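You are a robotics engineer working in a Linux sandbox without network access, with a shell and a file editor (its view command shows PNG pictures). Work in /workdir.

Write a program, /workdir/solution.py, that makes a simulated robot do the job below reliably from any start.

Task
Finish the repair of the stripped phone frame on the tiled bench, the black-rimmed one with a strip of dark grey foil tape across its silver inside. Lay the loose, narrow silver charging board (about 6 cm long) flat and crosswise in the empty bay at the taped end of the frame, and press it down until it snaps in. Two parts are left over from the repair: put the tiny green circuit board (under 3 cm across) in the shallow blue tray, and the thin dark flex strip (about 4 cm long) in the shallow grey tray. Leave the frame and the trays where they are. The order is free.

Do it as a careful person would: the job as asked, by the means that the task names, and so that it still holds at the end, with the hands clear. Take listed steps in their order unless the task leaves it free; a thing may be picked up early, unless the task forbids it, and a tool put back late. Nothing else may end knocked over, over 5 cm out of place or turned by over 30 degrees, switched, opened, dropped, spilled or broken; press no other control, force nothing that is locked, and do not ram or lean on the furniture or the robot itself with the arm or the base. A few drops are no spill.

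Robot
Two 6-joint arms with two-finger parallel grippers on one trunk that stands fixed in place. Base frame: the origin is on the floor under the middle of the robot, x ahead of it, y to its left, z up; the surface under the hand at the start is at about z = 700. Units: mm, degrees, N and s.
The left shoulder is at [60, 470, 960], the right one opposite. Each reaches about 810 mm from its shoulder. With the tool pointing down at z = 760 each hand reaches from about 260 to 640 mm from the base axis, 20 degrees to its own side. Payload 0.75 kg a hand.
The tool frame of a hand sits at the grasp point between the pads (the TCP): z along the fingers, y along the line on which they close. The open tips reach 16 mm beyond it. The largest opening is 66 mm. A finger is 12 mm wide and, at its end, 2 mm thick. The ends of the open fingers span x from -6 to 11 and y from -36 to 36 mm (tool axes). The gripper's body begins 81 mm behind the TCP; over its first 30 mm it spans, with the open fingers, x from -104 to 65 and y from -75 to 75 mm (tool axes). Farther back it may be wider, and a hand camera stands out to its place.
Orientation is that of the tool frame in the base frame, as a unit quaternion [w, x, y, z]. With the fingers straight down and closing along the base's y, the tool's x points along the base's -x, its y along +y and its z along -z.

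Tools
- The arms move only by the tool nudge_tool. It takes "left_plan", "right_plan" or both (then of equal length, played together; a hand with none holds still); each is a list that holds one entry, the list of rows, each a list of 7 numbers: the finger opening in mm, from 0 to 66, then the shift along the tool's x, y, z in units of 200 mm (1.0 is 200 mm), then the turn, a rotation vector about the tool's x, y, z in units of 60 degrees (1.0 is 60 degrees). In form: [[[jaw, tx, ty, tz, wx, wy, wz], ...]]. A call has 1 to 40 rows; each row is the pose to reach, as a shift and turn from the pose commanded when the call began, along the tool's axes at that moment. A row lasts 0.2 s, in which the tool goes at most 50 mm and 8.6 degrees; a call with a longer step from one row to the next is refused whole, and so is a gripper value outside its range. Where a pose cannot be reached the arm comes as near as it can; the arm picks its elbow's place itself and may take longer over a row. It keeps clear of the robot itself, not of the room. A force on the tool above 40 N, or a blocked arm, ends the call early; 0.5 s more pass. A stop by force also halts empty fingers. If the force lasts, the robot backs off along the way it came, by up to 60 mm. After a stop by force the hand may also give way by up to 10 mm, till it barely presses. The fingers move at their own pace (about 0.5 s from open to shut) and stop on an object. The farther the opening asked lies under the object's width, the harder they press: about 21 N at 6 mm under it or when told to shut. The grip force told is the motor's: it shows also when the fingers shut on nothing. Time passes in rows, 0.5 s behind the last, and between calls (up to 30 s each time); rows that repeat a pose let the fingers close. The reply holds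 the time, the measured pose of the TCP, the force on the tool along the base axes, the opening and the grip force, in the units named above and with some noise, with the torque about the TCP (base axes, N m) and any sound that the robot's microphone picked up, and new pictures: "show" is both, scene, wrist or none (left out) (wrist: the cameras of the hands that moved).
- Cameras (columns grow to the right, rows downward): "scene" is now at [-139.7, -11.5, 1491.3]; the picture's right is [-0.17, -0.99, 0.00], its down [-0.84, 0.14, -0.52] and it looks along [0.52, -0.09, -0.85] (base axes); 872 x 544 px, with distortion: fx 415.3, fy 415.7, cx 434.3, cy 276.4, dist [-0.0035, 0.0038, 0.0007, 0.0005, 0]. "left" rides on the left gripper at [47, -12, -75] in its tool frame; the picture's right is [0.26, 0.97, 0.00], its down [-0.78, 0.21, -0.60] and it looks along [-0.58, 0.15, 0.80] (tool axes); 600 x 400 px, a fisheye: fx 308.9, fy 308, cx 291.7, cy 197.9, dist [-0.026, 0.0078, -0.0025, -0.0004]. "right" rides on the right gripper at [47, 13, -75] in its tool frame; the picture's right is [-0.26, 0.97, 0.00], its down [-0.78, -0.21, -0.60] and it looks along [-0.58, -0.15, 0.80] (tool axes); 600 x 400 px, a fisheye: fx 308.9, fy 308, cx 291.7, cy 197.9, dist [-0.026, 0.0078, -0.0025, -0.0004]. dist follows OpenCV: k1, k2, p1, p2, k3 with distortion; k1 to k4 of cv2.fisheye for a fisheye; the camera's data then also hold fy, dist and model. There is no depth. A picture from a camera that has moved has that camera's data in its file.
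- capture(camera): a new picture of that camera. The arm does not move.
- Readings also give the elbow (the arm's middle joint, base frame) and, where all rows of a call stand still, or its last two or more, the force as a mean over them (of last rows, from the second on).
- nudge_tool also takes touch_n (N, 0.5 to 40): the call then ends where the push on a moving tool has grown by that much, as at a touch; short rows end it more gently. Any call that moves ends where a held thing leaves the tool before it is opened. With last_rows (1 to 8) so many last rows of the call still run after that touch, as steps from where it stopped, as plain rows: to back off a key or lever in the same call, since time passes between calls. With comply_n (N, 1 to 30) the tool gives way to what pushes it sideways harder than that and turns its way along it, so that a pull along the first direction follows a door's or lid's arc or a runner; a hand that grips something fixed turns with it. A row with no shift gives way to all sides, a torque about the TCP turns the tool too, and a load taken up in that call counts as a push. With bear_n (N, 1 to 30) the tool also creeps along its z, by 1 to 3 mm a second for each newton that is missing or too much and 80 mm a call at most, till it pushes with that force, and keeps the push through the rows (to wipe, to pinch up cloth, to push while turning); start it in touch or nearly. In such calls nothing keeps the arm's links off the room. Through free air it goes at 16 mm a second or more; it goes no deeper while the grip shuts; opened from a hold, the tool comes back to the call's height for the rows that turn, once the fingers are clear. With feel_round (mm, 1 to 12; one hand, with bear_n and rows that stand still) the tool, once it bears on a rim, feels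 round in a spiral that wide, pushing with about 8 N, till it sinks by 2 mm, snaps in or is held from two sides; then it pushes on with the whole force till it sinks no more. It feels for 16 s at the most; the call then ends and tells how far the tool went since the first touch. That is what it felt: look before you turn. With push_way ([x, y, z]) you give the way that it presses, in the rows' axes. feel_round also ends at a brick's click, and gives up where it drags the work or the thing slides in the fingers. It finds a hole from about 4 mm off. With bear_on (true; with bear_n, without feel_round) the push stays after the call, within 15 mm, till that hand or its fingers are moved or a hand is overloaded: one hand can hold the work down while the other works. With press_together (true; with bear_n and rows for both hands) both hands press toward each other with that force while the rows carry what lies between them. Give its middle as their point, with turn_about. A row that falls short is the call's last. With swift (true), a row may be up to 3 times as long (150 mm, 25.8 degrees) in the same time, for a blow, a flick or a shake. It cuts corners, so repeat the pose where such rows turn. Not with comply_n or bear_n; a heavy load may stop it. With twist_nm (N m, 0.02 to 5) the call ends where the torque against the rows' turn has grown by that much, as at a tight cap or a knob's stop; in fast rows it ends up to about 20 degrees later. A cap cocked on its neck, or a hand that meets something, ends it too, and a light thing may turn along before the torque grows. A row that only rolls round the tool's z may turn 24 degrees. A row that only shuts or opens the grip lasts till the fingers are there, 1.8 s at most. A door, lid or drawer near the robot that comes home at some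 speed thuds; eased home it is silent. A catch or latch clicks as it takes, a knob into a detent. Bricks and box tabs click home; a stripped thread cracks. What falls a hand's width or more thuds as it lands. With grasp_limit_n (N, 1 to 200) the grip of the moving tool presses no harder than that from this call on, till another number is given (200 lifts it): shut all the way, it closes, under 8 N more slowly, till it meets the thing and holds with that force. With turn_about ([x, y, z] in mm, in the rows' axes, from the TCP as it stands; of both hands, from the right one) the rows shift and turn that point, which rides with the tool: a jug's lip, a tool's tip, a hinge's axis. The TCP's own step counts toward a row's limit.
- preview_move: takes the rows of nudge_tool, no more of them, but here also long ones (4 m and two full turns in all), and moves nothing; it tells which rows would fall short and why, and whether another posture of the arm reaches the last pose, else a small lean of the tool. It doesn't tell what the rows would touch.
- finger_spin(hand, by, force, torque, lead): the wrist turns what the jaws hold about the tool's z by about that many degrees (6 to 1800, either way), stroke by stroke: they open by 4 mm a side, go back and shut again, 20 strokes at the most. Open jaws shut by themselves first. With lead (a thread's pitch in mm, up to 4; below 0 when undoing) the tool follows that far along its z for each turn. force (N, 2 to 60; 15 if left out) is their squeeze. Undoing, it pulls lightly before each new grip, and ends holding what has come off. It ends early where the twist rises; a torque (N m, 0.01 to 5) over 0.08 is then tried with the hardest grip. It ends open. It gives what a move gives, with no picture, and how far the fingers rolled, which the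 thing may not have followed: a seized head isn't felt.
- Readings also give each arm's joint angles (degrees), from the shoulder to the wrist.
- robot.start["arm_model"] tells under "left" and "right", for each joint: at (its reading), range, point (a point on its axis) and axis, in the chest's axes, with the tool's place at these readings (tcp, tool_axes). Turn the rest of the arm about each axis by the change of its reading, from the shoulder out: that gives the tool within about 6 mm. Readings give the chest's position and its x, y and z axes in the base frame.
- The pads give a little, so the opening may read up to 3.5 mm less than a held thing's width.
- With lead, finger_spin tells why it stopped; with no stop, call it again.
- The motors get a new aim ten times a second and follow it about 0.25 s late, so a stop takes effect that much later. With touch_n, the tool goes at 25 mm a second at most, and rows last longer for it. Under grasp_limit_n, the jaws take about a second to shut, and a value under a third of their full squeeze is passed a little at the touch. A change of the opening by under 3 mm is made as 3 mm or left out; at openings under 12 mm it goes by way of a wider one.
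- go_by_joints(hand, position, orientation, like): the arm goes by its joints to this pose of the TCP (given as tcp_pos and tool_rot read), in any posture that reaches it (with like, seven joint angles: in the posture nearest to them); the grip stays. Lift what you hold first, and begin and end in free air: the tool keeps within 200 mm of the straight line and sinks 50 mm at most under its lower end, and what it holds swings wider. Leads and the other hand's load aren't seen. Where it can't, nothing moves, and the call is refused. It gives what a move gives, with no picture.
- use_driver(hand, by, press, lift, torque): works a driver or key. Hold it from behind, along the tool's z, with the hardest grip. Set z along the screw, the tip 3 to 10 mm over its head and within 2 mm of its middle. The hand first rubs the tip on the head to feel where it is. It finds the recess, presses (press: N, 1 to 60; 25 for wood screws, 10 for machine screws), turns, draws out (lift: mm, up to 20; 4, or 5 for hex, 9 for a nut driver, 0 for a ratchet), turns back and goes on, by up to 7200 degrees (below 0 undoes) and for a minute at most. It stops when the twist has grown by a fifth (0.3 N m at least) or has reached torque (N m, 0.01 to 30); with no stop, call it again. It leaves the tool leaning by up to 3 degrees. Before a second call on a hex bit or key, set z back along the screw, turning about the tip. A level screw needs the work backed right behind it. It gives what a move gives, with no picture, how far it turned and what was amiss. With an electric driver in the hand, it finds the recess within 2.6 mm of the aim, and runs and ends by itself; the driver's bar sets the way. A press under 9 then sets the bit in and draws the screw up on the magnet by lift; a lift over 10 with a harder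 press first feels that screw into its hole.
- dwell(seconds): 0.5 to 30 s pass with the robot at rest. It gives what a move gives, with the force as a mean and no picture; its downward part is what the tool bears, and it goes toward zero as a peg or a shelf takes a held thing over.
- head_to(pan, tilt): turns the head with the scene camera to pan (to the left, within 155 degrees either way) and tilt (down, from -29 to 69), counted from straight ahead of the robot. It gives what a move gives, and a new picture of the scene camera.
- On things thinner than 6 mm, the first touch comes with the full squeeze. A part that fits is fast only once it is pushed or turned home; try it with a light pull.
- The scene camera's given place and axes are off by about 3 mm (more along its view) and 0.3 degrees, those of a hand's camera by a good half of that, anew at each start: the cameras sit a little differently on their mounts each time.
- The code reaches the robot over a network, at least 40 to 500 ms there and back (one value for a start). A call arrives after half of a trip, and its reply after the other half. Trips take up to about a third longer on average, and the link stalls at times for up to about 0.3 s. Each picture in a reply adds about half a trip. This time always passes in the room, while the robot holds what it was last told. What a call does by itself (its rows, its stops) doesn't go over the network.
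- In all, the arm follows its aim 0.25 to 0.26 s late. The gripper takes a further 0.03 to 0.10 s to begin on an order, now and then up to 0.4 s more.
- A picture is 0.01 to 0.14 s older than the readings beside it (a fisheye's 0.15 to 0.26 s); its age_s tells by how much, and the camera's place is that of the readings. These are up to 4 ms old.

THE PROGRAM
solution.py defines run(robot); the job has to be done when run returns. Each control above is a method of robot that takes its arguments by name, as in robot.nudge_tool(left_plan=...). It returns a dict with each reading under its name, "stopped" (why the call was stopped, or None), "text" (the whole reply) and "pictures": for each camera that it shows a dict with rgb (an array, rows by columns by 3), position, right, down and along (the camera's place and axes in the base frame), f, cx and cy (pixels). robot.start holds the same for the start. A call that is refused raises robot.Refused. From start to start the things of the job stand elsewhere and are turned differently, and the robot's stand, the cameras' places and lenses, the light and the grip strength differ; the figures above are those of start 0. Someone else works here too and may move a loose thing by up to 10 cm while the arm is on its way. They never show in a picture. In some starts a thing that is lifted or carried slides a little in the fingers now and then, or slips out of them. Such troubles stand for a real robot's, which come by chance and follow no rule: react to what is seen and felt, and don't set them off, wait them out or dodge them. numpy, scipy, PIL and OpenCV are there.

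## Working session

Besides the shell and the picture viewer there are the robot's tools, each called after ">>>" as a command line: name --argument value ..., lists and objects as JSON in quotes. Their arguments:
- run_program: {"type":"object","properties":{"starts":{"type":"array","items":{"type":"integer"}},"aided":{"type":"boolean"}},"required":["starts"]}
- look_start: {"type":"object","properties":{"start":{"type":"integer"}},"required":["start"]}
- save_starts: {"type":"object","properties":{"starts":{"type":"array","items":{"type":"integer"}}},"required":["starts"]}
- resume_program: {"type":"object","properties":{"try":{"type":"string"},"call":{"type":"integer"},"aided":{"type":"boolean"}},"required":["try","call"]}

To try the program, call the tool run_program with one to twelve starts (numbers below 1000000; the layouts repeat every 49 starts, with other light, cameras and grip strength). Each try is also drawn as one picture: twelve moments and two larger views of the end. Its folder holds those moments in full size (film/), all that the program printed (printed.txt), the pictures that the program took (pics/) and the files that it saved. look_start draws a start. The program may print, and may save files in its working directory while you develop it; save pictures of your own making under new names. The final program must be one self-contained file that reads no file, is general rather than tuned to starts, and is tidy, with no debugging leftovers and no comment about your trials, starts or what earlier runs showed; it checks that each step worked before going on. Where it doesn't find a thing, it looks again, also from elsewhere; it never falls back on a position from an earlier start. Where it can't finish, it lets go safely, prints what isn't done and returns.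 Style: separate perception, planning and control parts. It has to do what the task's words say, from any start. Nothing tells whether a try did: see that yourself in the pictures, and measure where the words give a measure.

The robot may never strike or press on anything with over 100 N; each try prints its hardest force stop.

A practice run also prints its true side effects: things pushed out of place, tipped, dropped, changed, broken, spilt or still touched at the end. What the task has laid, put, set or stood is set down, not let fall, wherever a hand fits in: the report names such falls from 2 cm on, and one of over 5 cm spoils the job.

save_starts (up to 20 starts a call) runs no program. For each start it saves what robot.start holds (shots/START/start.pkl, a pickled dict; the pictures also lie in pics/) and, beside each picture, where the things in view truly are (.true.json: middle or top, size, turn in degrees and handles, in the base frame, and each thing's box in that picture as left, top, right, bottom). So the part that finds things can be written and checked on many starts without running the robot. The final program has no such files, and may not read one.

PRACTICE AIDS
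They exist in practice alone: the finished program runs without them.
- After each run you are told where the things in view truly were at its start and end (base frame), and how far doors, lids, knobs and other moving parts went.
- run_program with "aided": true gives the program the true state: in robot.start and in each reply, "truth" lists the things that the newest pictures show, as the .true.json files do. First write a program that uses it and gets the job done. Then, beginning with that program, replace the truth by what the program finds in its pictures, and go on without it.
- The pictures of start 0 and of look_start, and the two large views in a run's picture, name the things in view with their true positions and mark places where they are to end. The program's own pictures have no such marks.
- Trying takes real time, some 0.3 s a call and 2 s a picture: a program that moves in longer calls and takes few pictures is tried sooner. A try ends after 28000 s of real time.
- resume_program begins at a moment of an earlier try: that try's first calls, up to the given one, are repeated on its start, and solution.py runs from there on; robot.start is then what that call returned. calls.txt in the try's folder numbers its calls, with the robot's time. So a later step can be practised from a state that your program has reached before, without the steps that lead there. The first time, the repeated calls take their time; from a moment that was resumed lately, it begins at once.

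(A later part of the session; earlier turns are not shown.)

```bash
cd /workdir; cat src/c_*.py src/d_*.py
```

```text
# ------------------------------------------------------------------ perception

NOISE = 0.03   # contrast that the bare bench shows
WORK_MIDDLE, WORK_RADIUS, WORK_X = np.array([420.0, 0.0]), 460.0, (190.0, 680.0)


@dataclass(frozen=True)
class Sign:
    """How a thing is told: the grid step and least likeness for a hand camera and for the head camera,
    the least share of its edges that must match, and how much less will do just where it was known to lie."""
    step: float
    likeness: float
    far_step: float
    far_likeness: float
    matched: float = 0.0
    credit: float = 0.0


SIGNS = {STRIP: Sign(1.0, 0.5, 2.0, 0.55, 0.65), GREEN: Sign(1.0, 0.5, 2.0, 0.5, 0.65), BOARD: Sign(1.0, 0.44, 2.0, 0.3, 0.68, 0.12),
         FRAME: Sign(2.0, 0.35, 3.0, 0.5, 0.55), BLUE_TRAY: Sign(4.0, 0.35, 5.0, 0.45), GREY_TRAY: Sign(4.0, 0.35, 5.0, 0.4)}
REACHES = (6, 4, 3, 2, 1.5, 1.5)   # pixels within which an edge is sought, round by round
TRAYS = (BLUE_TRAY, GREY_TRAY)
LARGE = (*TRAYS, FRAME)


class Picture:
    """One camera picture with its lens model and the camera's pose as the robot tells it."""

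    def __init__(self, data):
        self.rgb = np.asarray(data["rgb"])
        self.grey = cv2.GaussianBlur(self.rgb.astype(np.float32).mean(2), (0, 0), 0.7)
        self.eye = np.array(data["position"], float)
        axes = np.array([data["right"], data["down"], data["along"]], float).T
        self.axes = Rotation.from_matrix(axes).as_matrix()
        self.focal = np.array([data["f"], data.get("fy", data["f"])])
        self.centre = np.array([data["cx"], data["cy"]])
        self.dist = np.array(data["dist"], float)
        self.fisheye = data["model"] == "fisheye"
        self.hidden = np.zeros(self.grey.shape, np.uint8)
        if self.fisheye:
            rows, cols = np.indices(self.grey.shape)
            self.hidden[np.hypot(cols - self.centre[0], rows - self.centre[1]) > 0.985 * self.focal[0]] = 1

    def lens(self, points):
        """Pixels of points given in the camera's own frame."""
        x, y, z, k = points[..., 0], points[..., 1], points[..., 2], self.dist
        if self.fisheye:
            radius = np.maximum(np.hypot(x, y), 1e-9)
            angle = np.arctan2(radius, z)
            gain = angle * np.polyval([*k[3::-1], 1.0], angle ** 2) / radius
            u, v = x * gain, y * gain
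        else:
            x, y = x / np.maximum(z, 1.0), y / np.maximum(z, 1.0)
            square = x * x + y * y
            gain = np.polyval([k[4], k[1], k[0], 1.0], square)
            u = x * gain + 2 * k[2] * x * y + k[3] * (square + 2 * x * x)
            v = y * gain + 2 * k[3] * x * y + k[2] * (square + 2 * y * y)
        return np.stack([u, v], -1) * self.focal + self.centre

    def pixels(self, points):
        return self.lens((np.asarray(points, float) - self.eye) @ self.axes)

    def shows(self, pixels):
        return map_coordinates(self.hidden, pixels.T[::-1], order=0, cval=1) == 0

    def hide(self, corners):
        """Mask a convex body whose corners are given in the camera's own frame."""
        parts = np.linspace(0, 1, 8)[:, None, None, None]
        wires = (corners[:, None] * parts + corners[None] * (1 - parts)).reshape(-1, 3)
        hull = cv2.convexHull(np.clip(self.lens(wires), -3000, 3000).round().astype(np.int32))
        cv2.fillConvexPoly(self.hidden, hull, 1)
        cv2.polylines(self.hidden, [hull], True, 1, 5)

    def inside(self, edge):
        """The same picture with all that lies beyond the bench's front edge masked."""
        masked = copy(self)
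        masked.hidden = self.hidden.copy()
        for y in self.eye[1] + np.arange(-120, 120, 30):
            patch = np.array([(*corner, BENCH_Z) for corner in box(edge - 40, edge, y, y + 30)])
            masked.hide((patch - self.eye) @ self.axes)
        return masked

    def top_view(self, middle, half, step, z):
        """The level plane at height z seen from above: colours, what is visible, and the grid's offsets."""
        offsets = np.arange(-int(half / step), int(half / step) + 1) * step
        xs, ys = np.meshgrid(middle[0] + offsets, middle[1] + offsets)
        at = self.pixels(np.dstack([xs, ys, np.full_like(xs, z)])).astype(np.float32)
        spread = np.linalg.norm(at[len(at) // 2, len(at) // 2] - at[len(at) // 2, len(at) // 2 + 1])
        colours = cv2.remap(cv2.GaussianBlur(self.rgb, (0, 0), 0.35 * spread), at, None, cv2.INTER_LINEAR)
        hidden = cv2.remap(self.hidden, at, None, cv2.INTER_NEAREST, borderValue=1)
        return colours, cv2.dilate(hidden, np.ones((3, 3), np.uint8)) == 0, offsets

    def colours(self, points):
        """Colours at those of the points that are visible."""
        at = self.pixels(points)
        at = at[self.shows(at)].round().astype(int)
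        return self.rgb[at[:, 1], at[:, 0]].astype(float)


def find_steps(picture, pixels, normals, reach):
    """Along each normal, the offset and the height of the strongest step from dark to bright."""
    offsets = np.arange(-reach - 1, reach + 1.01, 0.5)
    at = pixels[:, None] + offsets[None, :, None] * normals[:, None]
    profile = map_coordinates(picture.grey, [at[..., 1], at[..., 0]], order=1, mode="nearest")
    slope, offsets = profile[:, 2:] - profile[:, :-2], offsets[1:-1]
    best = np.argmax((slope * np.exp(-0.35 * (offsets / reach) ** 2))[:, 1:-1], 1) + 1
    before, peak, after = (slope[np.arange(len(best)), best + k] for k in (-1, 0, 1))
    shift = 0.5 * (before - after) / np.minimum(before - 2 * peak + after, -1e-6)
    return offsets[best] + 0.5 * np.clip(shift, -1, 1), np.where((peak >= before) & (peak >= after), peak, 0.0)


@dataclass
class Fit:
    values: np.ndarray
    covariance: np.ndarray
    seen: float      # share of the shape's edge points that the picture shows
    matched: float   # share of those that lie on an edge of the picture


def fit_edges(picture, shape, pose, values, covariance, reaches):
    """Adjust values, with a Gaussian prior, until the shape's edges lie on those of the picture.

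    pose(values) gives the shape's rotation and origin in the camera's frame.
    """
    prior, values, stiffness = values.copy(), values.copy(), np.linalg.inv(covariance)

    def project(trial, points):
        rot, origin = pose(trial)
        return picture.lens(points @ rot.T + origin)

    for reach in reaches:
        rot, origin = pose(values)
        points, ways = shape.edges(-rot.T @ origin)
        pixels = project(values, points)
        along = project(values, points + 0.1 * ways) - pixels
        normals = along[:, ::-1] * [-1, 1] / np.linalg.norm(along, axis=1, keepdims=True)
        offsets, heights = find_steps(picture, pixels, normals, reach)
        seen = picture.shows(pixels)
        used = seen & (heights > 2.5)
        found = pixels + offsets[:, None] * normals
        slopes = np.array([((project(values + 1e-3 * unit, points) - pixels) * normals).sum(1) / 1e-3
                           for unit in np.eye(len(values))]).T
        scale = max(0.35, reach / 4)
        for _ in range(5):
            misses = ((project(values, points) - found) * normals).sum(1)
            weights = used / (1 + (misses / scale) ** 2) / (1.4 * scale) ** 2
            information = slopes.T @ (slopes * weights[:, None]) + stiffness
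            values -= np.linalg.solve(information, slopes.T @ (weights * misses) + stiffness @ (values - prior))
    matched = (used & (np.abs(misses) < 0.7)).sum() / max(seen.sum(), 1)
    return Fit(values, np.linalg.inv(information), seen.mean(), matched)


def contrasts(colours, visible, reach):
    """Brightness and two hues of each cell against its surroundings, which takes out shade and glare."""
    mix = np.array([[1 / 3, 1 / 3, 1 / 3], [1.2, 0.0, -1.2], [-1.0, 2.0, -1.0]], np.float32)
    weight = visible.astype(np.float32)[..., None]
    values = cv2.GaussianBlur(np.log(colours + 0.08) @ mix.T, (0, 0), 0.6) * weight
    around = cv2.GaussianBlur(values, (0, 0), reach) / (cv2.GaussianBlur(weight, (0, 0), reach)[..., None] + 1e-3)
    return (values - around) * weight


def candidates(picture, shape, middle, radius, step, count, z=BENCH_Z, ground=BENCH):
    """The places within radius of middle that look most like the shape, as (likeness, place), best first."""
    reach = max(0.12 * shape.radius / step, 2.0)
    half = int(shape.radius / step + 1.5 * reach) + 1
    yaws = np.linspace(0, shape.period, int(np.radians(shape.period) * shape.radius / (2 * step)) + 6, endpoint=False)
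    colours, visible, offsets = picture.top_view(middle, radius + (half + 1) * step, step, z + 0.4 * shape.height)
    field = contrasts(colours.astype(np.float32) / 130, visible, reach)
    energy, scores = (field ** 2).sum(2) + NOISE ** 2, []
    for yaw in yaws:
        drawing, cover = shape.drawing(yaw, step, half, ground)
        zone = (cv2.GaussianBlur(cover, (0, 0), reach) > 0.06).astype(np.float32)
        pattern = contrasts(drawing, np.ones(cover.shape, bool), reach) * zone[..., None]
        pattern /= np.linalg.norm(pattern)
        shown = cv2.matchTemplate(visible.astype(np.float32), (pattern ** 2).sum(2), cv2.TM_CCORR) if picture.fisheye else 1.0
        scores.append(cv2.matchTemplate(field, pattern, cv2.TM_CCORR)
                      / np.sqrt(cv2.matchTemplate(energy, zone, cv2.TM_CCORR) * np.maximum(shown, 0.55)))
    scores, found = np.array(scores), []
    near = max(2, int(0.4 * shape.radius / step))
    for _ in range(count):
        k, row, col = np.unravel_index(scores.argmax(), scores.shape)
        place = Place(shape, middle[0] + offsets[col + half], middle[1] + offsets[row + half], yaws[k], z)
        found.append((float(scores[k, row, col]), place))
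        alike = np.abs(wrap(yaws - yaws[k], shape.period)) < 100
        scores[alike, max(0, row - near):row + near + 1, max(0, col - near):col + near + 1] = 0
    return found


def edge_candidates(picture, shape, middle, radius, z, least):
    """The places within radius of middle at which a shape's edges meet those of the picture best, whatever the ground."""
    step, found = 0.5, []
    half = int(shape.radius / step) + 1
    colours, visible, offsets = picture.top_view(middle, radius + (half + 1) * step, step, z + shape.top.mean())
    grey = cv2.GaussianBlur(np.log(colours.mean(2, dtype=np.float32) + 10), (0, 0), 1.0)
    slopes = np.dstack(np.gradient(grey)[::-1]) * visible[..., None]
    slopes /= np.linalg.norm(slopes, axis=2, keepdims=True) + 0.04
    for yaw in range(0, 360, 2):
        rot, pattern = yawed(yaw)[:2, :2], np.zeros((2 * half + 1, 2 * half + 1, 2), np.float32)
        cols, rows = (shape.spots @ rot.T / step + half).round().astype(int).T
        np.add.at(pattern, (rows, cols), (shape.ways[:, ::-1] * [1, -1]) @ rot.T / len(rows))
        scores = cv2.matchTemplate(slopes, pattern, cv2.TM_CCORR)
        row, col = np.unravel_index(scores.argmax(), scores.shape)
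        found.append((scores[row, col], Place(shape, middle[0] + offsets[col + half], middle[1] + offsets[row + half], yaw, z)))
    found.sort(key=lambda option: -option[0])
    trace("edge likeness", [(round(float(a), 2), round(p.x), round(p.y), round(p.yaw)) for a, p in found[:4]])
    return [place for likeness, place in found[:5] if likeness > least]


def find_bench_edge(picture, y, low, high):
    """The bench's front edge between two values of x: where it crosses y and its slant in degrees, or None.

    Narrow strips of the top view vote for each sharp step in them, and the straight line with most votes wins.
    """
    step, middle = (picture.eye[2] - BENCH_Z) / 260, (low + high) / 2
    colours, visible, offsets = picture.top_view((middle, y), max(high - middle, 150 * step) + 12 * step, step, BENCH_Z)

    def strips(cells):
        return cells[:len(cells) // 8 * 8].reshape(-1, 8, *cells.shape[1:]).mean(1)

    seen = cv2.erode((strips(visible) == 1).astype(np.uint8), np.ones((1, 13), np.uint8)).astype(float)
    side = np.array([1.0, 1.0, 0.3, -0.2, -0.3, -0.27])
    sharp = (correlate1d(strips(np.log(colours + 12.0)), np.r_[-side[::-1], 0.0, side], axis=1) ** 2).sum(2)
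    slants = np.arange(-12, 12.01, 0.2)
    cols = np.arange(len(offsets)) + np.outer(np.tan(np.radians(slants)), strips(offsets) / step)[..., None]
    rows = np.broadcast_to(np.arange(len(seen))[:, None], cols.shape)
    votes, voters = (map_coordinates(cells, [rows, cols], order=1).sum(1) for cells in (seen * sharp / (sharp + 0.0225), seen))
    scores = votes / (voters + 3) * (np.abs(offsets) <= high - middle)
    k, col = np.unravel_index(scores.argmax(), scores.shape)
    # Where the bench's front face shows, its lower edge makes a second line a little farther out.
    inner = scores[max(0, k - 4):k + 5].max(0) * (offsets > offsets[col] + 2.5) * (offsets < offsets[col] + 12)
    crossing = middle + offsets[inner.argmax() if inner.max() > 0.8 * scores[k, col] else col]
    trace("edge", scores[k, col], middle + offsets[col], inner.max(), crossing, slants[k])
    return (crossing, slants[k]) if scores[k, col] > 0.5 else None


class HandEye:
    """A hand camera, and the running estimate of how far the hand truly lies from its readings.

    The error is a shift of the fingertips and a turn about them. Every thing that is seen lying
    on the level bench tells the tilt and the height of the hand, and so improves it.
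    """

    def __init__(self, side, start):
        picture = Picture(start["pictures"][side])
        tcp, rot = tool_reading(start, side)
        self.side = side
        self.given_eye, self.mount_axes = rot.T @ (picture.eye - tcp), rot.T @ picture.axes
        self.mount_eye, self.calibration = self.given_eye, 0.5
        self.calibrate(picture, start[side + "_finger_gap"])
        self.error = np.zeros(6)
        self.covariance = np.diag(np.square([1.0, 1.0, 5.0, 3.0, 3.0, 3.0]))
        self.last_tip, self.last_rot = tcp, rot

    def calibrate(self, picture, gap):
        """Find the camera's true place on the hand from the wide open fingertips; the best picture counts."""
        fit = fit_edges(picture, Fingers(gap), lambda values: (self.mount_axes.T, -self.mount_axes.T @ values),
                        self.given_eye, np.eye(3) * 16.0, (14, 9, 5, 3, 2, 2))
        if fit.matched > self.calibration:
            self.mount_eye, self.calibration = fit.values, fit.matched

    def true_pose(self, tip, rot, error=None):
        error = self.error if error is None else error
        return tip + error[:3], turn(error[3:]) @ rot

    def read_pose(self, tip, rot):
        return tip - self.error[:3], turn(self.error[3:]).T @ rot

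    def picture(self, reply):
        """The hand's picture in a reply, with the fingers masked."""
        picture, gap = Picture(reply["pictures"][self.side]), reply[self.side + "_finger_gap"]
        if gap > 60 and self.calibration < 0.8:
            self.calibrate(picture, gap)
        picture.read_rot = picture.axes @ self.mount_axes.T
        picture.read_tip = np.array(reply[self.side + "_tcp_pos"]) + picture.read_rot @ TIP
< truncated lines 275-291 >
...)):
        """Fit the hand's error and the place of a level thing together; nothing is kept yet."""
        def pose(values):
            eye, axes = self.camera_pose(picture, values[:6])
            return axes.T @ yawed(values[8]), axes.T @ ([values[6], values[7], guess.z] - eye)

        covariance = np.diag(np.square([0.0] * 6 + list(slack)))
        covariance[:6, :6] = self.covariance
        fit = fit_edges(picture, guess.shape, pose, np.r_[self.error, guess.x, guess.y, guess.yaw], covariance, reaches)
        return Place(guess.shape, *fit.values[6:], guess.z), fit

    def keep(self, picture, fit):
        self.error, self.covariance = fit.values[:6], fit.covariance[:6, :6]
        self.aim(picture)

    def correct(self, index, change, doubt):
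        """Take in a measurement, with so much doubt, by which one of the error's values should change."""
        gain = self.covariance[index] / (self.covariance[index, index] + doubt ** 2)
        self.error = self.error + gain * change
        self.covariance = self.covariance - np.outer(gain, self.covariance[index])

    def bench_edge(self, picture, low, high):
        """The x of the bench's front edge, or None. The edge runs along y, and so tells the hand's heading."""
        self.aim(picture)
        tip = self.true_pose(picture.read_tip, picture.read_rot)[0]
        line = find_bench_edge(picture, tip[1], low, high)
        if line is None:
            return None
        self.correct(5, line[1], 0.8)
        self.aim(picture)
        return tip[0] + (line[0] - tip[0]) * np.cos(np.radians(line[1]))

    def locate(self, picture, known, radius, free, ground=BENCH):
        """Where a thing lies now, given where it was last seen; None if the picture does not show it.

        free(place) tells whether it can lie there. It may have fallen on another side.
        """
        def merit(option):
            place, fit = option
            return fit.matched * min(fit.seen, 0.7) * (1.0 if place.shape is thing else 0.9)

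        thing, fits = known.shape.thing, []
        sign = SIGNS[thing]
        for shape in LOOKS.get(thing, [thing]):
            found = candidates(picture, shape, known.origin, radius, sign.step, 4, known.z, ground)
            trace('likeness', shape.name, [(round(a, 2), round(p.x), round(p.y), round(p.yaw)) for a, p in found])
            found = [place for likeness, place in found if likeness > sign.likeness and free(place)]
            if not len(shape.spots):
                return found[0] if found else None
            for start in ((), (9, 6), (12, 9)) if thing in (BOARD, FRAME) else ((),):
                fits += [self.fit(picture, guess, start + REACHES) for guess in found + [replace(known, shape=shape)]]
                place, fit = max(fits, key=merit)
                if fit.matched > 0.8:
                    break
            if thing is STRIP:   # its long sides also match when it is taken to lie farther along
                fits += [self.fit(picture, Place(shape, *place.point(shift)[:2], place.yaw + flip, place.z), REACHES)
                         for shift, flip in product((-5.0, 0.0, 5.0), (0.0, 180.0))]
                place, fit = max(fits, key=merit)
            trace("locate", LOOKS.get(thing, [thing]).index(place.shape), place, "seen", fit.seen, "matched", fit.matched, fit.values[2:5], np.sqrt(np.diag(fit.covariance))[2:5])
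            if fit.matched > sign.matched + 0.12:
                break
        needed = sign.matched - sign.credit * (distance(place, known) < 3 and abs(wrap(place.yaw - known.yaw)) < 4)
        if fit.matched < needed or fit.seen < 0.4 or (thing is BOARD and not free(place)):
            self.covariance = self.covariance + np.diag(np.square([0.0, 0.0, 1.5, 0.8, 0.8, 0.0]))
            return None
        self.keep(picture, fit)
        return place

    def track_board(self, picture, guesses, doubt):
        """Fit the charging board's pose near the likeliest of the guesses (rotation, origin), and mask it.

        Gives its rotation and origin, or None. Only its bright face is used, which shows on any ground.
        doubt tells how well its height and its tilt are known.
        """
        spread, best = np.diag(np.square([2.0, 2.0, 0.7 * doubt, 2.0 * doubt, 2.0 * doubt, 3.0])), None
        for rot, origin in guesses:
            def in_camera(values, rot=rot, origin=origin):
                return picture.axes.T @ rot @ turn(values[3:]), picture.axes.T @ (origin + rot @ values[:3] - picture.eye)

            fit = fit_edges(picture, BOARD_FACE, in_camera, np.zeros(6), spread, (4, 3, 2, 1.5, 1.5))
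            if fit.seen > 0.3 and (best is None or fit.matched > best[0].matched + 0.05):
                best = fit, *in_camera(fit.values)
            if best and best[0].matched > 0.75:
                break
        trace("track", best and (best[0].values, best[0].seen, best[0].matched))
        if best is None or best[0].matched < 0.5:
            return None
        _, facing, at = best
        picture.hide(BOARD.corners() @ facing.T + at)
        return picture.axes @ facing, picture.eye + picture.axes @ at

    def locate_on_frame(self, picture, middle, radius):
        """Where the charging board lies on the frame, within radius of middle; None if the picture does not show it."""
        found = edge_candidates(picture, BOARD_FACE, middle, radius, BENCH_Z + 2.5, 0.3 if radius < 30 else 0.48)
        pose = self.track_board(picture, [(yawed(place.yaw), place.origin) for place in found], 2.5)
        return pose and Place(BOARD, *pose[1][:2], yaw_of(pose[0]), max(pose[1][2], BENCH_Z + 1))


def poses_near(rot, origin, slack):
    """A pose and its neighbours up to slack mm away in its own plane, the nearest first."""
    shifts = sorted(product(range(-slack, slack + 1, 2), repeat=2), key=np.linalg.norm)
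    return [(rot, origin + rot @ [x, y, 0.0]) for x, y in shifts]


class BoardInHand:
    """The charging board's pose in the fingers, followed by sight as it may slide there."""

    def __init__(self, place, tip, rot):
        self.rot, self.origin = rot.T @ yawed(place.yaw), rot.T @ (place.origin - tip)

    def pose(self, tip, rot):
        return rot @ self.rot, tip + rot @ self.origin

    def hand_pose(self, place, height):
        """The pose of the hand that holds the board level, so high over a place."""
        rot = yawed(place.yaw) @ self.rot.T
        return place.origin + height * UP - rot @ self.origin, rot

    def follow(self, eye, picture):
        """Take in a picture, and tell whether the board shows in it. Its height and tilt show less well and count half."""
        facing, at = self.pose(*eye.true_pose(picture.read_tip, picture.read_rot))
        seen = eye.track_board(picture, poses_near(facing, at, 4), 1.0)
        if seen:
            self.origin = self.origin + self.rot @ ((seen[1] - at) @ facing * [1.0, 1.0, 0.4])
            self.rot = self.rot @ turn(turn_vector(facing.T @ seen[0]) * [0.3, 0.4, 1.0])
        return seen is not None


def survey(picture):
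    """The likely places of each thing in a picture of the head camera, best first."""
    likely = {}
    for shape in (*LARGE, GREEN, STRIP, BOARD):
        sign = SIGNS[shape]
        found = candidates(picture, shape, WORK_MIDDLE, WORK_RADIUS, sign.far_step, 3 if shape in LARGE else 12)
        taken = [places[0] for other, places in likely.items() if places and other in LARGE]
        trace("survey", [(round(a, 2), round(p.x), round(p.y)) for a, p in found[:5]])
        likely[shape] = [place for likeness, place in found
                         if likeness > sign.far_likeness and WORK_X[0] < place.x < WORK_X[1]
                         and all(other.clearance(place.origin) > 0 for other in taken)
                         and (shape in LARGE or lies_free(picture, place))][:3]
    return likely


def lies_free(picture, place):
    """Whether the bright bench shows on most sides of a place."""
    around = np.array([place.origin + (place.shape.radius + 6) * heading(angle) for angle in range(0, 360, 15)])
    colours, _, _ = picture.top_view(WORK_MIDDLE, 200, 10.0, BENCH_Z)
    brightness = picture.colours(around).mean(1)
    return (brightness > 0.5 * np.percentile(colours.mean(2), 70)).sum() > 0.7 * len(around)


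def find_cans(picture):
    """The places of upright red cans in a picture of the head camera."""
    votes = []
    for height in np.linspace(-10, 110, 8):
        colours, visible, offsets = picture.top_view(WORK_MIDDLE, 620, 6.0, BENCH_Z + height)
        votes.append(visible & (colours[..., 0] > 1.8 * colours[..., 1:].max(2) + 5))
    score, cans = cv2.blur(np.mean(votes, 0), (7, 7)), []
    while score.max() > 0.35 and len(cans) < 3:
        row, col = np.unravel_index(score.argmax(), score.shape)
        cans.append(Place(CAN, WORK_MIDDLE[0] + offsets[col], WORK_MIDDLE[1] + offsets[row], 0.0))
        cv2.circle(score, (int(col), int(row)), 25, 0.0, -1)
    return cans


def tool_reading(reply, side):
    w, x, y, z = reply[side + "_tool_rot"]
    return np.array(reply[side + "_tcp_pos"], float), Rotation.from_quat([x, y, z, w]).as_matrix()


# ------------------------------------------------------------------ planning

class Trouble(Exception):
    """A step did not work out."""


class Lost(Trouble):
    """A thing is not where it was."""

    def __init__(self, shape):
        super().__init__(f"the {shape.name} is not where it was")
        self.shape = shape


class Chain:
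    """Kinematics of one arm, from its six moving joints to the fingertips."""

    MOVING = [0, 1, 3, 4, 5, 6]
    WRIST = 200.0   # from the wrist to the fingertips

    def __init__(self, side, start):
        model = start["arm_model"][side]
        chest, frame = np.array(start["chest position"]), np.array(start["chest axes"]).T
        self.home = np.array(model["at"])[self.MOVING]
        self.limits = np.array(model["range"])[self.MOVING]
        self.points = np.array(model["point"])[self.MOVING] @ frame.T + chest
        axes = np.array(model["axis"])[self.MOVING] @ frame.T
        self.axes = axes / np.linalg.norm(axes, axis=1, keepdims=True)
        self.rot = Rotation.from_matrix(frame @ np.array(model["tool_axes"]).T).as_matrix()
        self.tip = frame @ model["tcp"] + chest + self.rot @ TIP
        self.shoulder = self.points[1]

    def links(self, joints):
        """Each joint's axis and a point on it, the fingertips' place and the tool's rotation."""
        rot, shift, axes, points = np.eye(3), np.zeros(3), [], []
        for axis, point, angle in zip(self.axes, self.points, joints - self.home):
            axes.append(rot @ axis)
            points.append(rot @ point + shift)
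            step = turn(axis * angle)
            shift, rot = shift + rot @ (point - step @ point), rot @ step
        return np.array(axes), np.array(points), rot @ self.tip + shift, rot @ self.rot

    def forward(self, joints):
        """The fingertips' place, the tool's rotation, and their slopes per degree of each joint."""
        axes, points, tip, rot = self.links(joints)
        return tip, rot, np.vstack([np.radians(np.cross(axes, tip - points)).T, axes.T])

    def softness(self, joints):
        """How far each joint sags from its aim under the arm's weight, and how far it lags by friction."""
        axes, points, tip, _ = self.links(joints)
        wrist, hand = (np.cross(end - points, -UP / 1000) for end in (points[4], tip))
        wrist, hand = (axes * wrist).sum(1), (axes * hand).sum(1)
        sag = wrist * [0, 1.33, 1.25, 0, 0, 0] + hand * [0, 1.8, 0, 2.5, 0.9, 0]
        return sag, np.abs(wrist) * [0, 1.46, 0.47, 0, 0, 0] + [0.12, 0.45, 0.28, 0.10, 0.11, 0.15]

    def step(self, joints, miss, moving):
        """The change of the moving joints that best makes up a small miss of the pose, and the miss that is left."""
        slopes = self.forward(joints)[2] * np.isin(range(6), moving)
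        weighted = slopes.T * [1.0, 1.0, 1.0, 0.4, 0.4, 0.7]
        step = np.linalg.solve(weighted @ slopes + 0.2 * np.eye(6), weighted @ miss)
        return step, miss - slopes @ step

    def inverse(self, tip, rot, seed):
        """The joint angles next to seed that reach the pose, or None."""
        joints = np.array(seed, float)
        for _ in range(40):
            at, facing, slopes = self.forward(joints)
            miss = np.r_[tip - at, turn_vector(rot @ facing.T)]
            if np.abs(miss).max() < 2e-3:
                return joints
            step = np.linalg.solve(slopes.T @ slopes + 1e-3 * np.eye(6), slopes.T @ miss)
            joints += step * min(1.0, 15 / np.abs(step).max())
        return None

    def posture(self, tip, rot):
        """The elbow-up joint angles for a pose with the fingers roughly down, or None."""
        at, facing, _ = self.forward(self.home)
        bearing = [np.degrees(np.arctan2(*(point - self.shoulder)[1::-1])) for point in (at, tip)]
        seed = np.array([self.home[0] + self.axes[0, 2] * wrap(bearing[1] - bearing[0]), 40, 90, 0, 50, 0])
        facing = self.forward(seed)[1]
        seed[5] = np.sign(self.axes[5] @ self.rot[:, 2]) * np.degrees(
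            np.arctan2(rot[:, 0] @ facing[:, 1], rot[:, 0] @ facing[:, 0]))
        joints = self.inverse(tip, rot, seed)
        if joints is not None:
            joints[5] = wrap(joints[5])
        return joints

    def straight(self, joints, tip, rot, pace=16.0):
        """Joint angles along the fingertips' straight way to a pose, the given ones first."""
        goal = self.posture(tip, rot)
        if goal is None:
            raise Trouble("a pose is out of the arm's reach")
        start, facing, _ = self.forward(joints)
        count = int(max(np.linalg.norm(tip - start) / pace, np.abs(goal - joints)[3:].max() / 5.0,
                        np.linalg.norm(turn_vector(rot @ facing.T)) / 5.0)) + 1
        way = [joints]
        for part in np.arange(1, count + 1) / count:
            blend = joints + part * (goal - joints)
            exact = self.inverse(start + part * (tip - start), self.forward(blend)[1], blend)
            way.append(blend if exact is None else exact)
        return np.array(way)

    def rows(self, joints, others):
        """How many rows it takes from one set of joint angles to another."""
        (tip, rot, _), (to_tip, to_rot, _) = self.forward(joints), self.forward(others)
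        return 1 + int(max(np.linalg.norm(to_tip - tip) / 40, np.linalg.norm(turn_vector(to_rot @ rot.T)) / 7.5))

    def stretch(self, tip, rot):
        """The distance from the shoulder to the wrist."""
        return np.linalg.norm(tip - self.WRIST * rot[:, 2] - self.shoulder)

    def spare(self, tip, rot):
        """How many degrees the joint nearest to a limit has left in a pose; negative out of reach."""
        joints = self.posture(tip, rot)
        return -1.0 if joints is None else min((joints - self.limits[:, 0]).min(), (self.limits[:, 1] - joints).min())
```

```bash
cd /workdir; sed -n 270,295p src/c_percept.py; cat src/e_plan.py
```

```text
        picture, gap = Picture(reply["pictures"][self.side]), reply[self.side + "_finger_gap"]
        if gap > 60 and self.calibration < 0.8:
            self.calibrate(picture, gap)
        picture.read_rot = picture.axes @ self.mount_axes.T
        picture.read_tip = np.array(reply[self.side + "_tcp_pos"]) + picture.read_rot @ TIP
        for body in Fingers(gap).solids():
            picture.hide((body - self.mount_eye) @ self.mount_axes)
        way = np.linalg.norm(picture.read_tip - self.last_tip) / 100 + np.linalg.norm(turn_vector(picture.read_rot @ self.last_rot.T)) / 15
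        self.last_tip, self.last_rot = picture.read_tip, picture.read_rot
        self.covariance = self.covariance + np.diag(
            np.square([0.05, 0.05, 0.5, 0.08, 0.08, 0.1]) + way * np.square([0.1, 0.1, 1.5, 0.6, 0.6, 0.3]))
        self.aim(picture)
        return picture

    def camera_pose(self, picture, error):
        tip, rot = self.true_pose(picture.read_tip, picture.read_rot, error)
        return tip + rot @ (self.mount_eye - TIP), rot @ self.mount_axes

    def aim(self, picture):
        picture.eye, picture.axes = self.camera_pose(picture, self.error)

    def fit(self, picture, guess, reaches, slack=(8.0, 8.0, 6.0)):
        """Fit the hand's error and the place of a level thing together; nothing is kept yet."""
        def pose(values):
            eye, axes = self.camera_pose(picture, values[:6])
            return axes.T @ yawed(values[8]), axes.T @ ([values[6], values[7], guess.z] - eye)
@dataclass(frozen=True)
class Grip:
    """A way to pinch a thing, in its own frame: where the fingers stand, the hand's heading,
    the width and the height of what lies between them, and by how much they open wider than that."""
    x: float
    y: float
    z: float
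    yaw: float
    width: float
    depth: float
    cost: float = 0.0
    flip_cost: float = 0.0
    play: float = 9.0


@dataclass(frozen=True)
class Cage:
    """A loose grip that turns a thin part on the bench: the fingers' gap, and the degrees by which the part lags."""
    grip: Grip
    gap: float
    lag: float

    def mirrored(self):
        return Cage(replace(self.grip, y=-self.grip.y, yaw=-self.grip.yaw), self.gap, self.lag)


@dataclass(frozen=True)
class Overhang:
    """How a thin part lies to be taken over the bench's edge, with its own x pointing out.

    Its origin stays inside the edge by inside, give or take slack, and its heading, which repeats after period,
    is off by skew at most. The fingers pass the edge at margin. The cages turn it to the left and to the right.
    """
    inside: float
    slack: float
    period: float
    skew: float
    margin: float
    left: Cage
    right: Cage

    def mirrored(self):
        return replace(self, left=self.right.mirrored(), right=self.left.mirrored())


GRIPS = {STRIP: [Grip(0.0, 0.0, 0.0, -0.5, 5.8, 1.3)],
         STRIP_BACK: [Grip(0.0, 0.0, 0.0, 0.5, 5.8, 1.3)],
         STRIP_ON_EDGE: [Grip(0.0, 0.0, 1.5, 0.0, 0.8, 4.0)],
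         GREEN: [Grip(5.1, -1.3, 0.0, 0.0, 22.6, 1.2), Grip(-1.1, -1.5, 0.0, 90.0, 26.9, 1.2, 0.5)],
         GREEN_BACK: [Grip(5.1, 1.3, 0.0, 0.0, 22.6, 1.2), Grip(-1.1, 1.5, 0.0, 90.0, 26.9, 1.2, 0.5)],
         BOARD: [Grip(0.0, 4.0, 1.3, 90.0, 8.2, 2.7, flip_cost=20.0, play=6.5),   # flipped, the fingers hide the frame
                 Grip(0.0, 4.0, 1.3, 0.0, 7.0, 2.7, 10.0, play=6.5)]}
STRIP_CAGE = Cage(GRIPS[STRIP][0], 10.5, 18.5)
OVERHANGS = {STRIP: Overhang(9.0, 2.5, 180.0, 10.0, 1.5, STRIP_CAGE, STRIP_CAGE),
             GREEN: Overhang(5.2, 1.5, 360.0, 8.0, 0.8, Cage(Grip(3.5, -1.3, 0.0, 0.0, 22.6, 1.2), 25.5, 13.0),
                             Cage(Grip(-1.1, -4.0, 0.0, 90.0, 26.9, 1.2), 28.8, 15.0))}
OVERHANGS.update({STRIP_BACK: OVERHANGS[STRIP].mirrored(), GREEN_BACK: OVERHANGS[GREEN].mirrored()})
BOARD_ENDS = [[Grip(26.0 * end, 0.0, 1.25, 90.0, 0.0, 0.0), Grip(25.5 * end, 0.0, 1.45 - 0.2 * end, 0.0, 0.0, 0.0, 2.0)] for end in (-1, 1)]
BAY = (-62.5, -0.1, 1.5)   # the middle of the bay's floor, in the frame's own axes
BITE = 3.0                 # how far under the bench's top the fingers reach beside its edge
FINGER_TAPER = 19.0        # degrees by which a finger's narrow side slants
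TRAY_FLOOR = 2.0
MAX_STRETCH = 588.0
RELAY_COST = 5.0           # of laying a part down on the way and taking it afresh
STAND_PLACE = Place(STAND, 0.0, 0.0, 0.0)


@dataclass(frozen=True)
class Hold:
    """Which arm takes a thing by which grip, how the hand is turned to it and how far it leans."""
    side: str
    grip: Grip
    flip: float
    lean: float

    @property
    def jaw(self):
        return self.grip.width + self.grip.play

    def pose(self, place):
        """The fingertips' place and the tool's rotation when the thing lies at place."""
        grip, yaw, lean = self.grip, place.yaw + self.grip.yaw + self.flip, np.radians(self.lean)
        ahead = np.sign(lean) * max(0.0, TIP_HALF * np.cos(lean) - grip.depth / max(2 * np.tan(abs(lean)), 1e-3))
        return place.point(grip.x, grip.y, grip.z + tip_drop(self.lean)) + ahead * heading(yaw), hand_rotation(yaw, self.lean)


@dataclass(frozen=True)
class Shove:
    """One move of a thin part on the bench: turned by sweep between fingers gap apart, or dragged under shut ones."""
    hold: Hold
    goal: Place
    gap: float = 0.0
    sweep: float = 0.0


def hand_points(jaw):
    """Points on the outside of the hand, in the tool's axes from the fingertips; the last three are its camera's."""
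    fingers = [(x, side * (jaw / 2 + out), -back) for side in (1, -1)
               for back, half, thick in ((0, 5, 2), (8, 7, 6), (16, 9, 10), (24, 12, 13), (50, 22, 23), (80, 34, 33))
               for x in (-half, half) for out in (0, thick)]
    body = [(x, y, -97) for x in (-32, 25) for y in (-75, -25, 25, 75)]
    body += [(x, y, -100) for x in (-110, -70) for y in (-40, 0, 40)] + [(63, y, -90) for y in (-30, 0, 30)]
    return np.array(fingers + body, float)


class World:
    """Where things were last seen, and the room that they leave."""

    def __init__(self):
        self.places, self.cans = {}, []
        self.edge = None   # the x of the bench's front edge

    def note(self, place):
        self.places[place.shape.thing] = place

    def is_free(self, place):
        """Whether a thing can lie at a place: a small one not on the frame, nor on a tray's wall."""
        for other in map(self.places.get, LARGE):
            if other and place.shape not in LARGE:
                clearance = other.clearance(place.origin)
                if clearance < 2 and (other.shape is FRAME or place.z == BENCH_Z or clearance > -8):
                    return False
        return True

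    def on_frame(self, place):
        """Whether any corner of a thing lies over the frame."""
        corners = place.shape.corners() @ yawed(place.yaw).T + place.origin
        return FRAME in self.places and self.places[FRAME].clearance(np.vstack([corners, place.origin])).min() < 0

    def others(self, *ignore):
        return [place for place in (*self.places.values(), *self.cans) if place.shape.thing not in ignore]

    def room(self, points, ignore=()):
        """The least distance from points to anything but the bench."""
        gaps = []
        for place in (STAND_PLACE, *self.others()):
            if place.shape.thing not in ignore:
                level = place.clearance(points)
                if place.shape in TRAYS:
                    level = np.abs(level + 6) - 6
                gaps.append(np.maximum(level, points[:, 2] - place.z - place.shape.height))
        return float(np.min(gaps, initial=1000.0))

    def strain(self, chain, hold, place, ignore):
        """What speaks against a hold at a place: a stretched arm and little room; infinite if it cannot be."""
        tip, rot = hold.pose(place)
        stretch = max(chain.stretch(tip + lift * UP, rot) for lift in (0, 40))
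        if stretch > MAX_STRETCH:
            return np.inf
        room = self.room(tip + hand_points(hold.jaw + 6) @ rot.T, ignore)
        return np.inf if room < -2 else (max(0, stretch - 535) / 22) ** 2 + (max(0, 15 - room) / 5) ** 2

    def slides_free(self, start, end):
        """Whether a part can slide straight from one place to another without nearing anything."""
        way = np.linspace(start.origin, end.origin, 2 + int(distance(start, end) / 12))
        points = way[:, None] + start.shape.corners()[::2] @ yawed(start.yaw).T
        gaps = [other.clearance(points).min(1) for other in self.others(start.shape.thing)]
        return all(gap.min() >= min(10.0, gap[0] - 0.5) for gap in gaps)

    def elbow_room(self, place):
        """How far a part could turn freely at a place, in mm beyond its own radius."""
        gaps = [other.clearance(place.origin) for other in self.others(place.shape.thing)]
        return min(gaps + [place.x - self.edge]) - place.shape.radius


def cheapest_first(options):
    """Those of the options (cost, ...) that are possible at all, sorted by cost."""
    return sorted((option for option in options if option[0] < np.inf), key=lambda option: option[0])


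def plan_holds(world, chains, place, grips, ignore):
    """Every hold that the arms can take on a thing at place, as (cost, hold), the cheapest first."""
    options = []
    for side, grip, flip, lean in product(chains, grips, (0.0, 180.0), range(-40, 41, 5)):
        hold = Hold(side, grip, flip, lean)
        cost = grip.cost + grip.flip_cost * flip / 180 + (lean / 12) ** 2 + world.strain(chains[side], hold, place, ignore)
        if cost < np.inf and (spare := chains[side].spare(*hold.pose(place))) > 6:
            options.append((cost + 20 / spare, hold))
    return cheapest_first(options)


def plan_transfer(world, chains, place, goals, ignore):
    """The best way to take a thing from place to one of the goals (cost, place), as (cost, hold, goal)."""
    best, ignore = (np.inf, None, None), (place.shape.thing, *ignore)
    for cost, hold in plan_holds(world, chains, place, GRIPS[place.shape], ignore):
        if cost < best[0]:
            more, goal = plan_goal(world, chains[hold.side], hold, place, goals, ignore)
            best = min(best, (cost + more, hold, goal), key=lambda option: option[0])
    return best


def plan_goal(world, chain, hold, place, goals, ignore):
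    """The cheapest of the goals for a thing that is held so and comes from place, as (cost, goal)."""
    options = [(cost + world.strain(chain, hold, goal, ignore) + abs(wrap(goal.yaw - place.yaw)) / 180, goal) for cost, goal in goals]
    for cost, goal in cheapest_first(options):
        if (spare := chain.spare(*hold.pose(goal))) > 6:
            return cost + 20 / spare, goal
    return np.inf, None


def tray_goals(part, tray):
    """Places for a part well inside a tray; the middle costs least."""
    return [(np.hypot(x / 50, y / 25) ** 2, Place(part, *tray.point(x, y)[:2], yaw, tray.z + TRAY_FLOOR))
            for x, y, yaw in product((-40, 0, 40), (-15, 0, 15), range(0, 360, 30))]


def relay_goals(world, chains, part, goals, ignore):
    """Free places amid the bench from which a part can be taken on to the cheapest of the goals."""
    holds = plan_holds(world, chains, cheapest_first(goals)[0][1], GRIPS[part], (part, *ignore))[:6]
    relays = []
    for x, y in product(world.edge + np.array([70, 110, 150, 190]), range(-200, 201, 40)):
        if world.elbow_room(Place(part, x, y, 0.0)) > 20:
            for place in (Place(part, x, y, yaw) for yaw in range(0, 360, 30)):
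                relays += [(cost + world.strain(chains[hold.side], hold, place, (part,)), place, hold) for cost, hold in holds]
    return [(cost, place) for cost, place, hold in cheapest_first(relays)[:200] if chains[hold.side].spare(*hold.pose(place)) > 20]


def bay_place(frame):
    """Where the charging board belongs: crosswise in the bay, its socket toward the frame's end."""
    x, y, z = frame.point(*BAY)
    return Place(BOARD, x, y, frame.yaw + 90.0, z)


def plan_press(world, chains, board, grips, miss):
    """The hold for pressing one end of the charging board, and the same hold on the bare bench next to it.

    miss(side, tip, rot) tells how far that hand is from a pose now.
    """
    options = []
    for cost, hold in plan_holds(world, chains, board, grips, (BOARD, FRAME)):
        way = miss(hold.side, *hold.pose(board))
        for x, y in ((np.sign(hold.grip.x) * 49.0, 0.0), (hold.grip.x, 26.0), (0.0, 26.0)):
            beside = replace(hold, grip=replace(hold.grip, x=x, y=y, z=BENCH_Z - board.z))
            options.append((cost + np.linalg.norm(way[:3]) / 50 + np.linalg.norm(way[3:]) / 10 + np.hypot(x - hold.grip.x, y) / 30
                            + world.strain(chains[hold.side], beside, board, (BOARD, FRAME)), hold, beside))
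    if not cheapest_first(options):
        raise Trouble("neither hand reaches the end of the charging board")
    return cheapest_first(options)[0][1:]


def plan_travel(world, chain, joints, tip, rot, height, points, ignore):
    """The corners of a way to a pose, crossing at the lowest height from height on that leaves room for points."""
    start, facing, _ = chain.forward(joints)
    for level in BENCH_Z + np.array([rise for rise in (14, 22, 35, 50, 70, 100, 145, 200) if rise >= height]):
        corners = [(np.r_[start[:2], max(start[2], level)], facing), (np.r_[tip[:2], max(tip[2], level)], rot)]
        begin = chain.posture(*corners[0])
        poses = map(chain.forward, chain.straight(joints if begin is None else begin, *corners[1]))
        if all(world.room(at + points @ turned.T, ignore) > 8 for at, turned, _ in poses):
            break
    return corners + [(tip, rot)]


def plan_view(world, chain, spot, heights):
    """A pose from which the hand's camera shows the bench around spot."""
    yaw = np.degrees(np.arctan2(*(spot - chain.shoulder)[1::-1]))
    for back, height in product((0.45, 0.9, 1.35, 1.8, 0.0, -0.45), heights):
        tip, rot = np.r_[spot[:2], BENCH_Z + height] - back * min(height, 90) * heading(yaw), hand_rotation(yaw)
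        if chain.stretch(tip, rot) < 560 and world.room(tip + hand_points(66.0) @ rot.T) > 8 and chain.spare(tip, rot) > 6:
            return tip, rot
    return np.array([380.0, np.clip(spot[1], -260, 260), BENCH_Z + 200]), hand_rotation(0)


class EdgePlanner:
    """Plans, one step at a time, how a thin part is turned, slid over the bench's edge and taken there.

    Such a part shoots out of fingers that pinch it on the bench. Beside the edge they reach under it.
    """

    def __init__(self, world, chains, side, tray):
        self.world, self.chains, self.side, self.tray = world, chains, side, tray
        self.lean = -12.0

    def choose_lean(self, read_pose):
        """Take the least lean that keeps the hand off the robot's stand, both truly and by its readings."""
        place, body = Place(STRIP, self.world.edge, 0.0, 180.0), hand_points(0.0)[-3:]
        for self.lean in np.arange(-12.0, -39.5, -1.0):
            pose = self.bite(place).pose(place)
            if all(STAND_PLACE.clearance(tip + body @ rot.T).min() > 0 for tip, rot in (pose, read_pose(*pose))):
                break

    @property
    def waiting_x(self):
        """Where a part waits while the hand looks at it and at the edge together."""
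        return self.world.edge + 30.0 - self.lean / 2

    def is_near(self, place):
        return place.x < self.waiting_x + 15

    def view(self, place):
        """The pose from which the hand's camera shows the edge and a part near it."""
        x = self.world.edge + np.clip(place.x - self.world.edge, 12.0, 22.0)
        return np.array([x, place.y, BENCH_Z + 16]), hand_rotation(0.0, self.lean)

    def fingertip(self, place, side, yaw, lean):
        """The hold in which shut fingertips, heading yaw, bear on a part a little inward of its middle."""
        return Hold(side, Grip(3.5 * heading(place.yaw)[0], 0.0, place.shape.height, -place.yaw, 0.0, 0.0), yaw, lean)

    def bite(self, place):
        """The hold on a part that juts over the edge."""
        grip, edge = GRIPS[place.shape][0], self.world.edge
        middle = place.point(0.0, grip.y)
        x = edge - BITE * np.tan(np.radians(FINGER_TAPER - self.lean)) - OVERHANGS[place.shape].margin
        y = middle[1] + (edge - 3.0 - middle[0]) * np.tan(np.radians(place.yaw + grip.yaw))
        return Hold(self.side, Grip(*place.local([x, y, BENCH_Z - BITE]), -place.yaw, grip.width, 0.0), 0.0, self.lean)

    def stations(self, place):
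        """The places at which a part can wait to be slid over the edge, with their costs."""
        chain, part, options = self.chains[self.side], place.shape.thing, []
        tray = self.world.places[self.tray]
        for y in place.y + np.arange(-300, 301, 10):
            station, brink = (Place(place.shape, x, y, 180.0) for x in (self.waiting_x, self.world.edge + 5))
            way = np.linspace(station.origin, tray.origin, 20)
            crossed = min([other.clearance(way).min() for other in self.world.others(part, self.tray)] + [30.0])
            cost = ((30 - crossed) / 30) ** 2 + distance(station, tray) / 300 + (max(0.0, abs(y) - 270) / 30) ** 2
            cost += sum(self.world.strain(chain, self.bite(brink), at, (part, STAND)) for at in (station, brink))
            if abs(y) < 330 and self.world.elbow_room(station) > 8:
                options.append((cost, replace(station, yaw=place.yaw)))
        return cheapest_first(options)

    def reachable(self, options):
        """The shove of the cheapest of the options (cost, shove, places) that keeps the joints off their limits, or None."""
        for _, shove, places in cheapest_first(options):
            if all(self.chains[shove.hold.side].spare(*shove.hold.pose(place)) > 8 for place in places):
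                return shove
        return None

    def effort(self, hold, places):
        strains = (self.world.strain(self.chains[hold.side], hold, place, (place.shape.thing,)) for place in places)
        return max(strains) + 3.0 * (hold.side != self.side)

    def turning(self, place, angle):
        """How to turn a part between loose fingers, by as much of angle as one stroke allows; None if not here."""
        if self.world.elbow_room(place) < 12:
            return None
        cage, options = OVERHANGS[place.shape].left if angle > 0 else OVERHANGS[place.shape].right, []
        for side, flip, stroke in product(self.chains, (0.0, 180.0), {np.clip(angle, -most, most) for most in (180.0, 90.0, 45.0)}):
            hold, sweep = Hold(side, cage.grip, flip, 0.0), stroke + np.sign(angle) * cage.lag
            tip, rot = hold.pose(place)
            pivot = tip - rot @ TIP
            *places, goal = (Place(place.shape, *(pivot + yawed(part) @ (place.origin - pivot))[:2], place.yaw + part)
                             for part in [*np.linspace(0.0, sweep, 2 + int(abs(sweep) / 10)), stroke])
            options.append((self.effort(hold, places) + abs(angle - stroke) / 10, Shove(hold, goal, cage.gap, sweep), places))
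        return self.reachable(option for option in options if option[0] < 20)

    def dragging(self, place, goals):
        """How to drag a part to the best of the goals (cost, place), or to a corner on the way there."""
        def ways(start, ends):
            return cheapest_first((cost + distance(start, end) / 150, end) for cost, end in ends if self.world.slides_free(start, end))

        ends = ways(place, goals)
        if not ends:
            corners = [replace(place, x=place.x + x, y=place.y + y) for x, y in product(range(-160, 161, 32), repeat=2)]
            onward = [(ways(corner, goals[:12]), corner) for corner in corners if self.world.elbow_room(corner) > 8]
            ends = ways(place, [(rest[0][0] if rest else 10 + corner.x / 50, corner) for rest, corner in onward])
        for _, end in ends[:6]:
            places = [Place(place.shape, *at[:2], place.yaw) for at in np.linspace(place.origin, end.origin, 5)]
            holds = [self.fingertip(place, *how) for how in product(self.chains, range(-180, 180, 30), (-12, -24, -33, 12, 24, 33))]
            step = self.reachable((self.effort(hold, places) + abs(hold.flip) / 60 + (hold.lean / 16) ** 2 + (hold.lean > 0),
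                                   Shove(hold, end), places) for hold in holds)
            if step:
                return step
        raise Trouble(f"the {place.shape.name} cannot be slid clear")

    def turning_spots(self, place, angle):
        """Some places near a part at which it can be turned, with their costs."""
        spots = [replace(place, x=x, y=y) for x, y in product(max(305.0, self.world.edge + 55) + np.array([0, 30, 60]), range(-320, 321, 30))]
        spots = cheapest_first((distance(place, spot) / 150 + max(0.0, 50 - self.world.elbow_room(spot)) / 20, spot)
                               for spot in spots if distance(place, spot) > 12 and self.world.elbow_room(spot) > 20)
        return [(cost, spot) for cost, spot in spots[:12] if self.turning(spot, angle)]

    def next_step(self, place, fussy):
        """The next shove, or None once the part is ready to be taken.

        While fussy, a part that can be turned where it lies is set squarer than it has to be.
        """
        overhang = OVERHANGS[place.shape]
        skew = wrap(180.0 - place.yaw, overhang.period)
        if abs(skew) > overhang.skew * (0.5 if fussy and not self.is_near(place) else 1.0):
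            step = self.turning(place, skew)
            if step or abs(skew) > overhang.skew:
                return step or self.dragging(place, self.turning_spots(place, skew))
        stations = self.stations(place)
        if not stations:
            raise Trouble("there is no room at the bench's edge")
        if not (self.is_near(place) and any(abs(station.y - place.y) < 1 for cost, station in stations if cost < stations[0][0] + 3)):
            return self.dragging(place, stations)
        excess = place.x - self.world.edge - overhang.inside
        if abs(excess) < overhang.slack:
            return None
        return Shove(self.fingertip(place, self.side, 0.0, self.lean), replace(place, x=place.x - excess + 8.0 * (excess > 15)))


def plan_side(chains, tray):
    """The arm that is nearer to a tray."""
    return min(chains, key=lambda side: np.linalg.norm(chains[side].shoulder - tray.origin))
```

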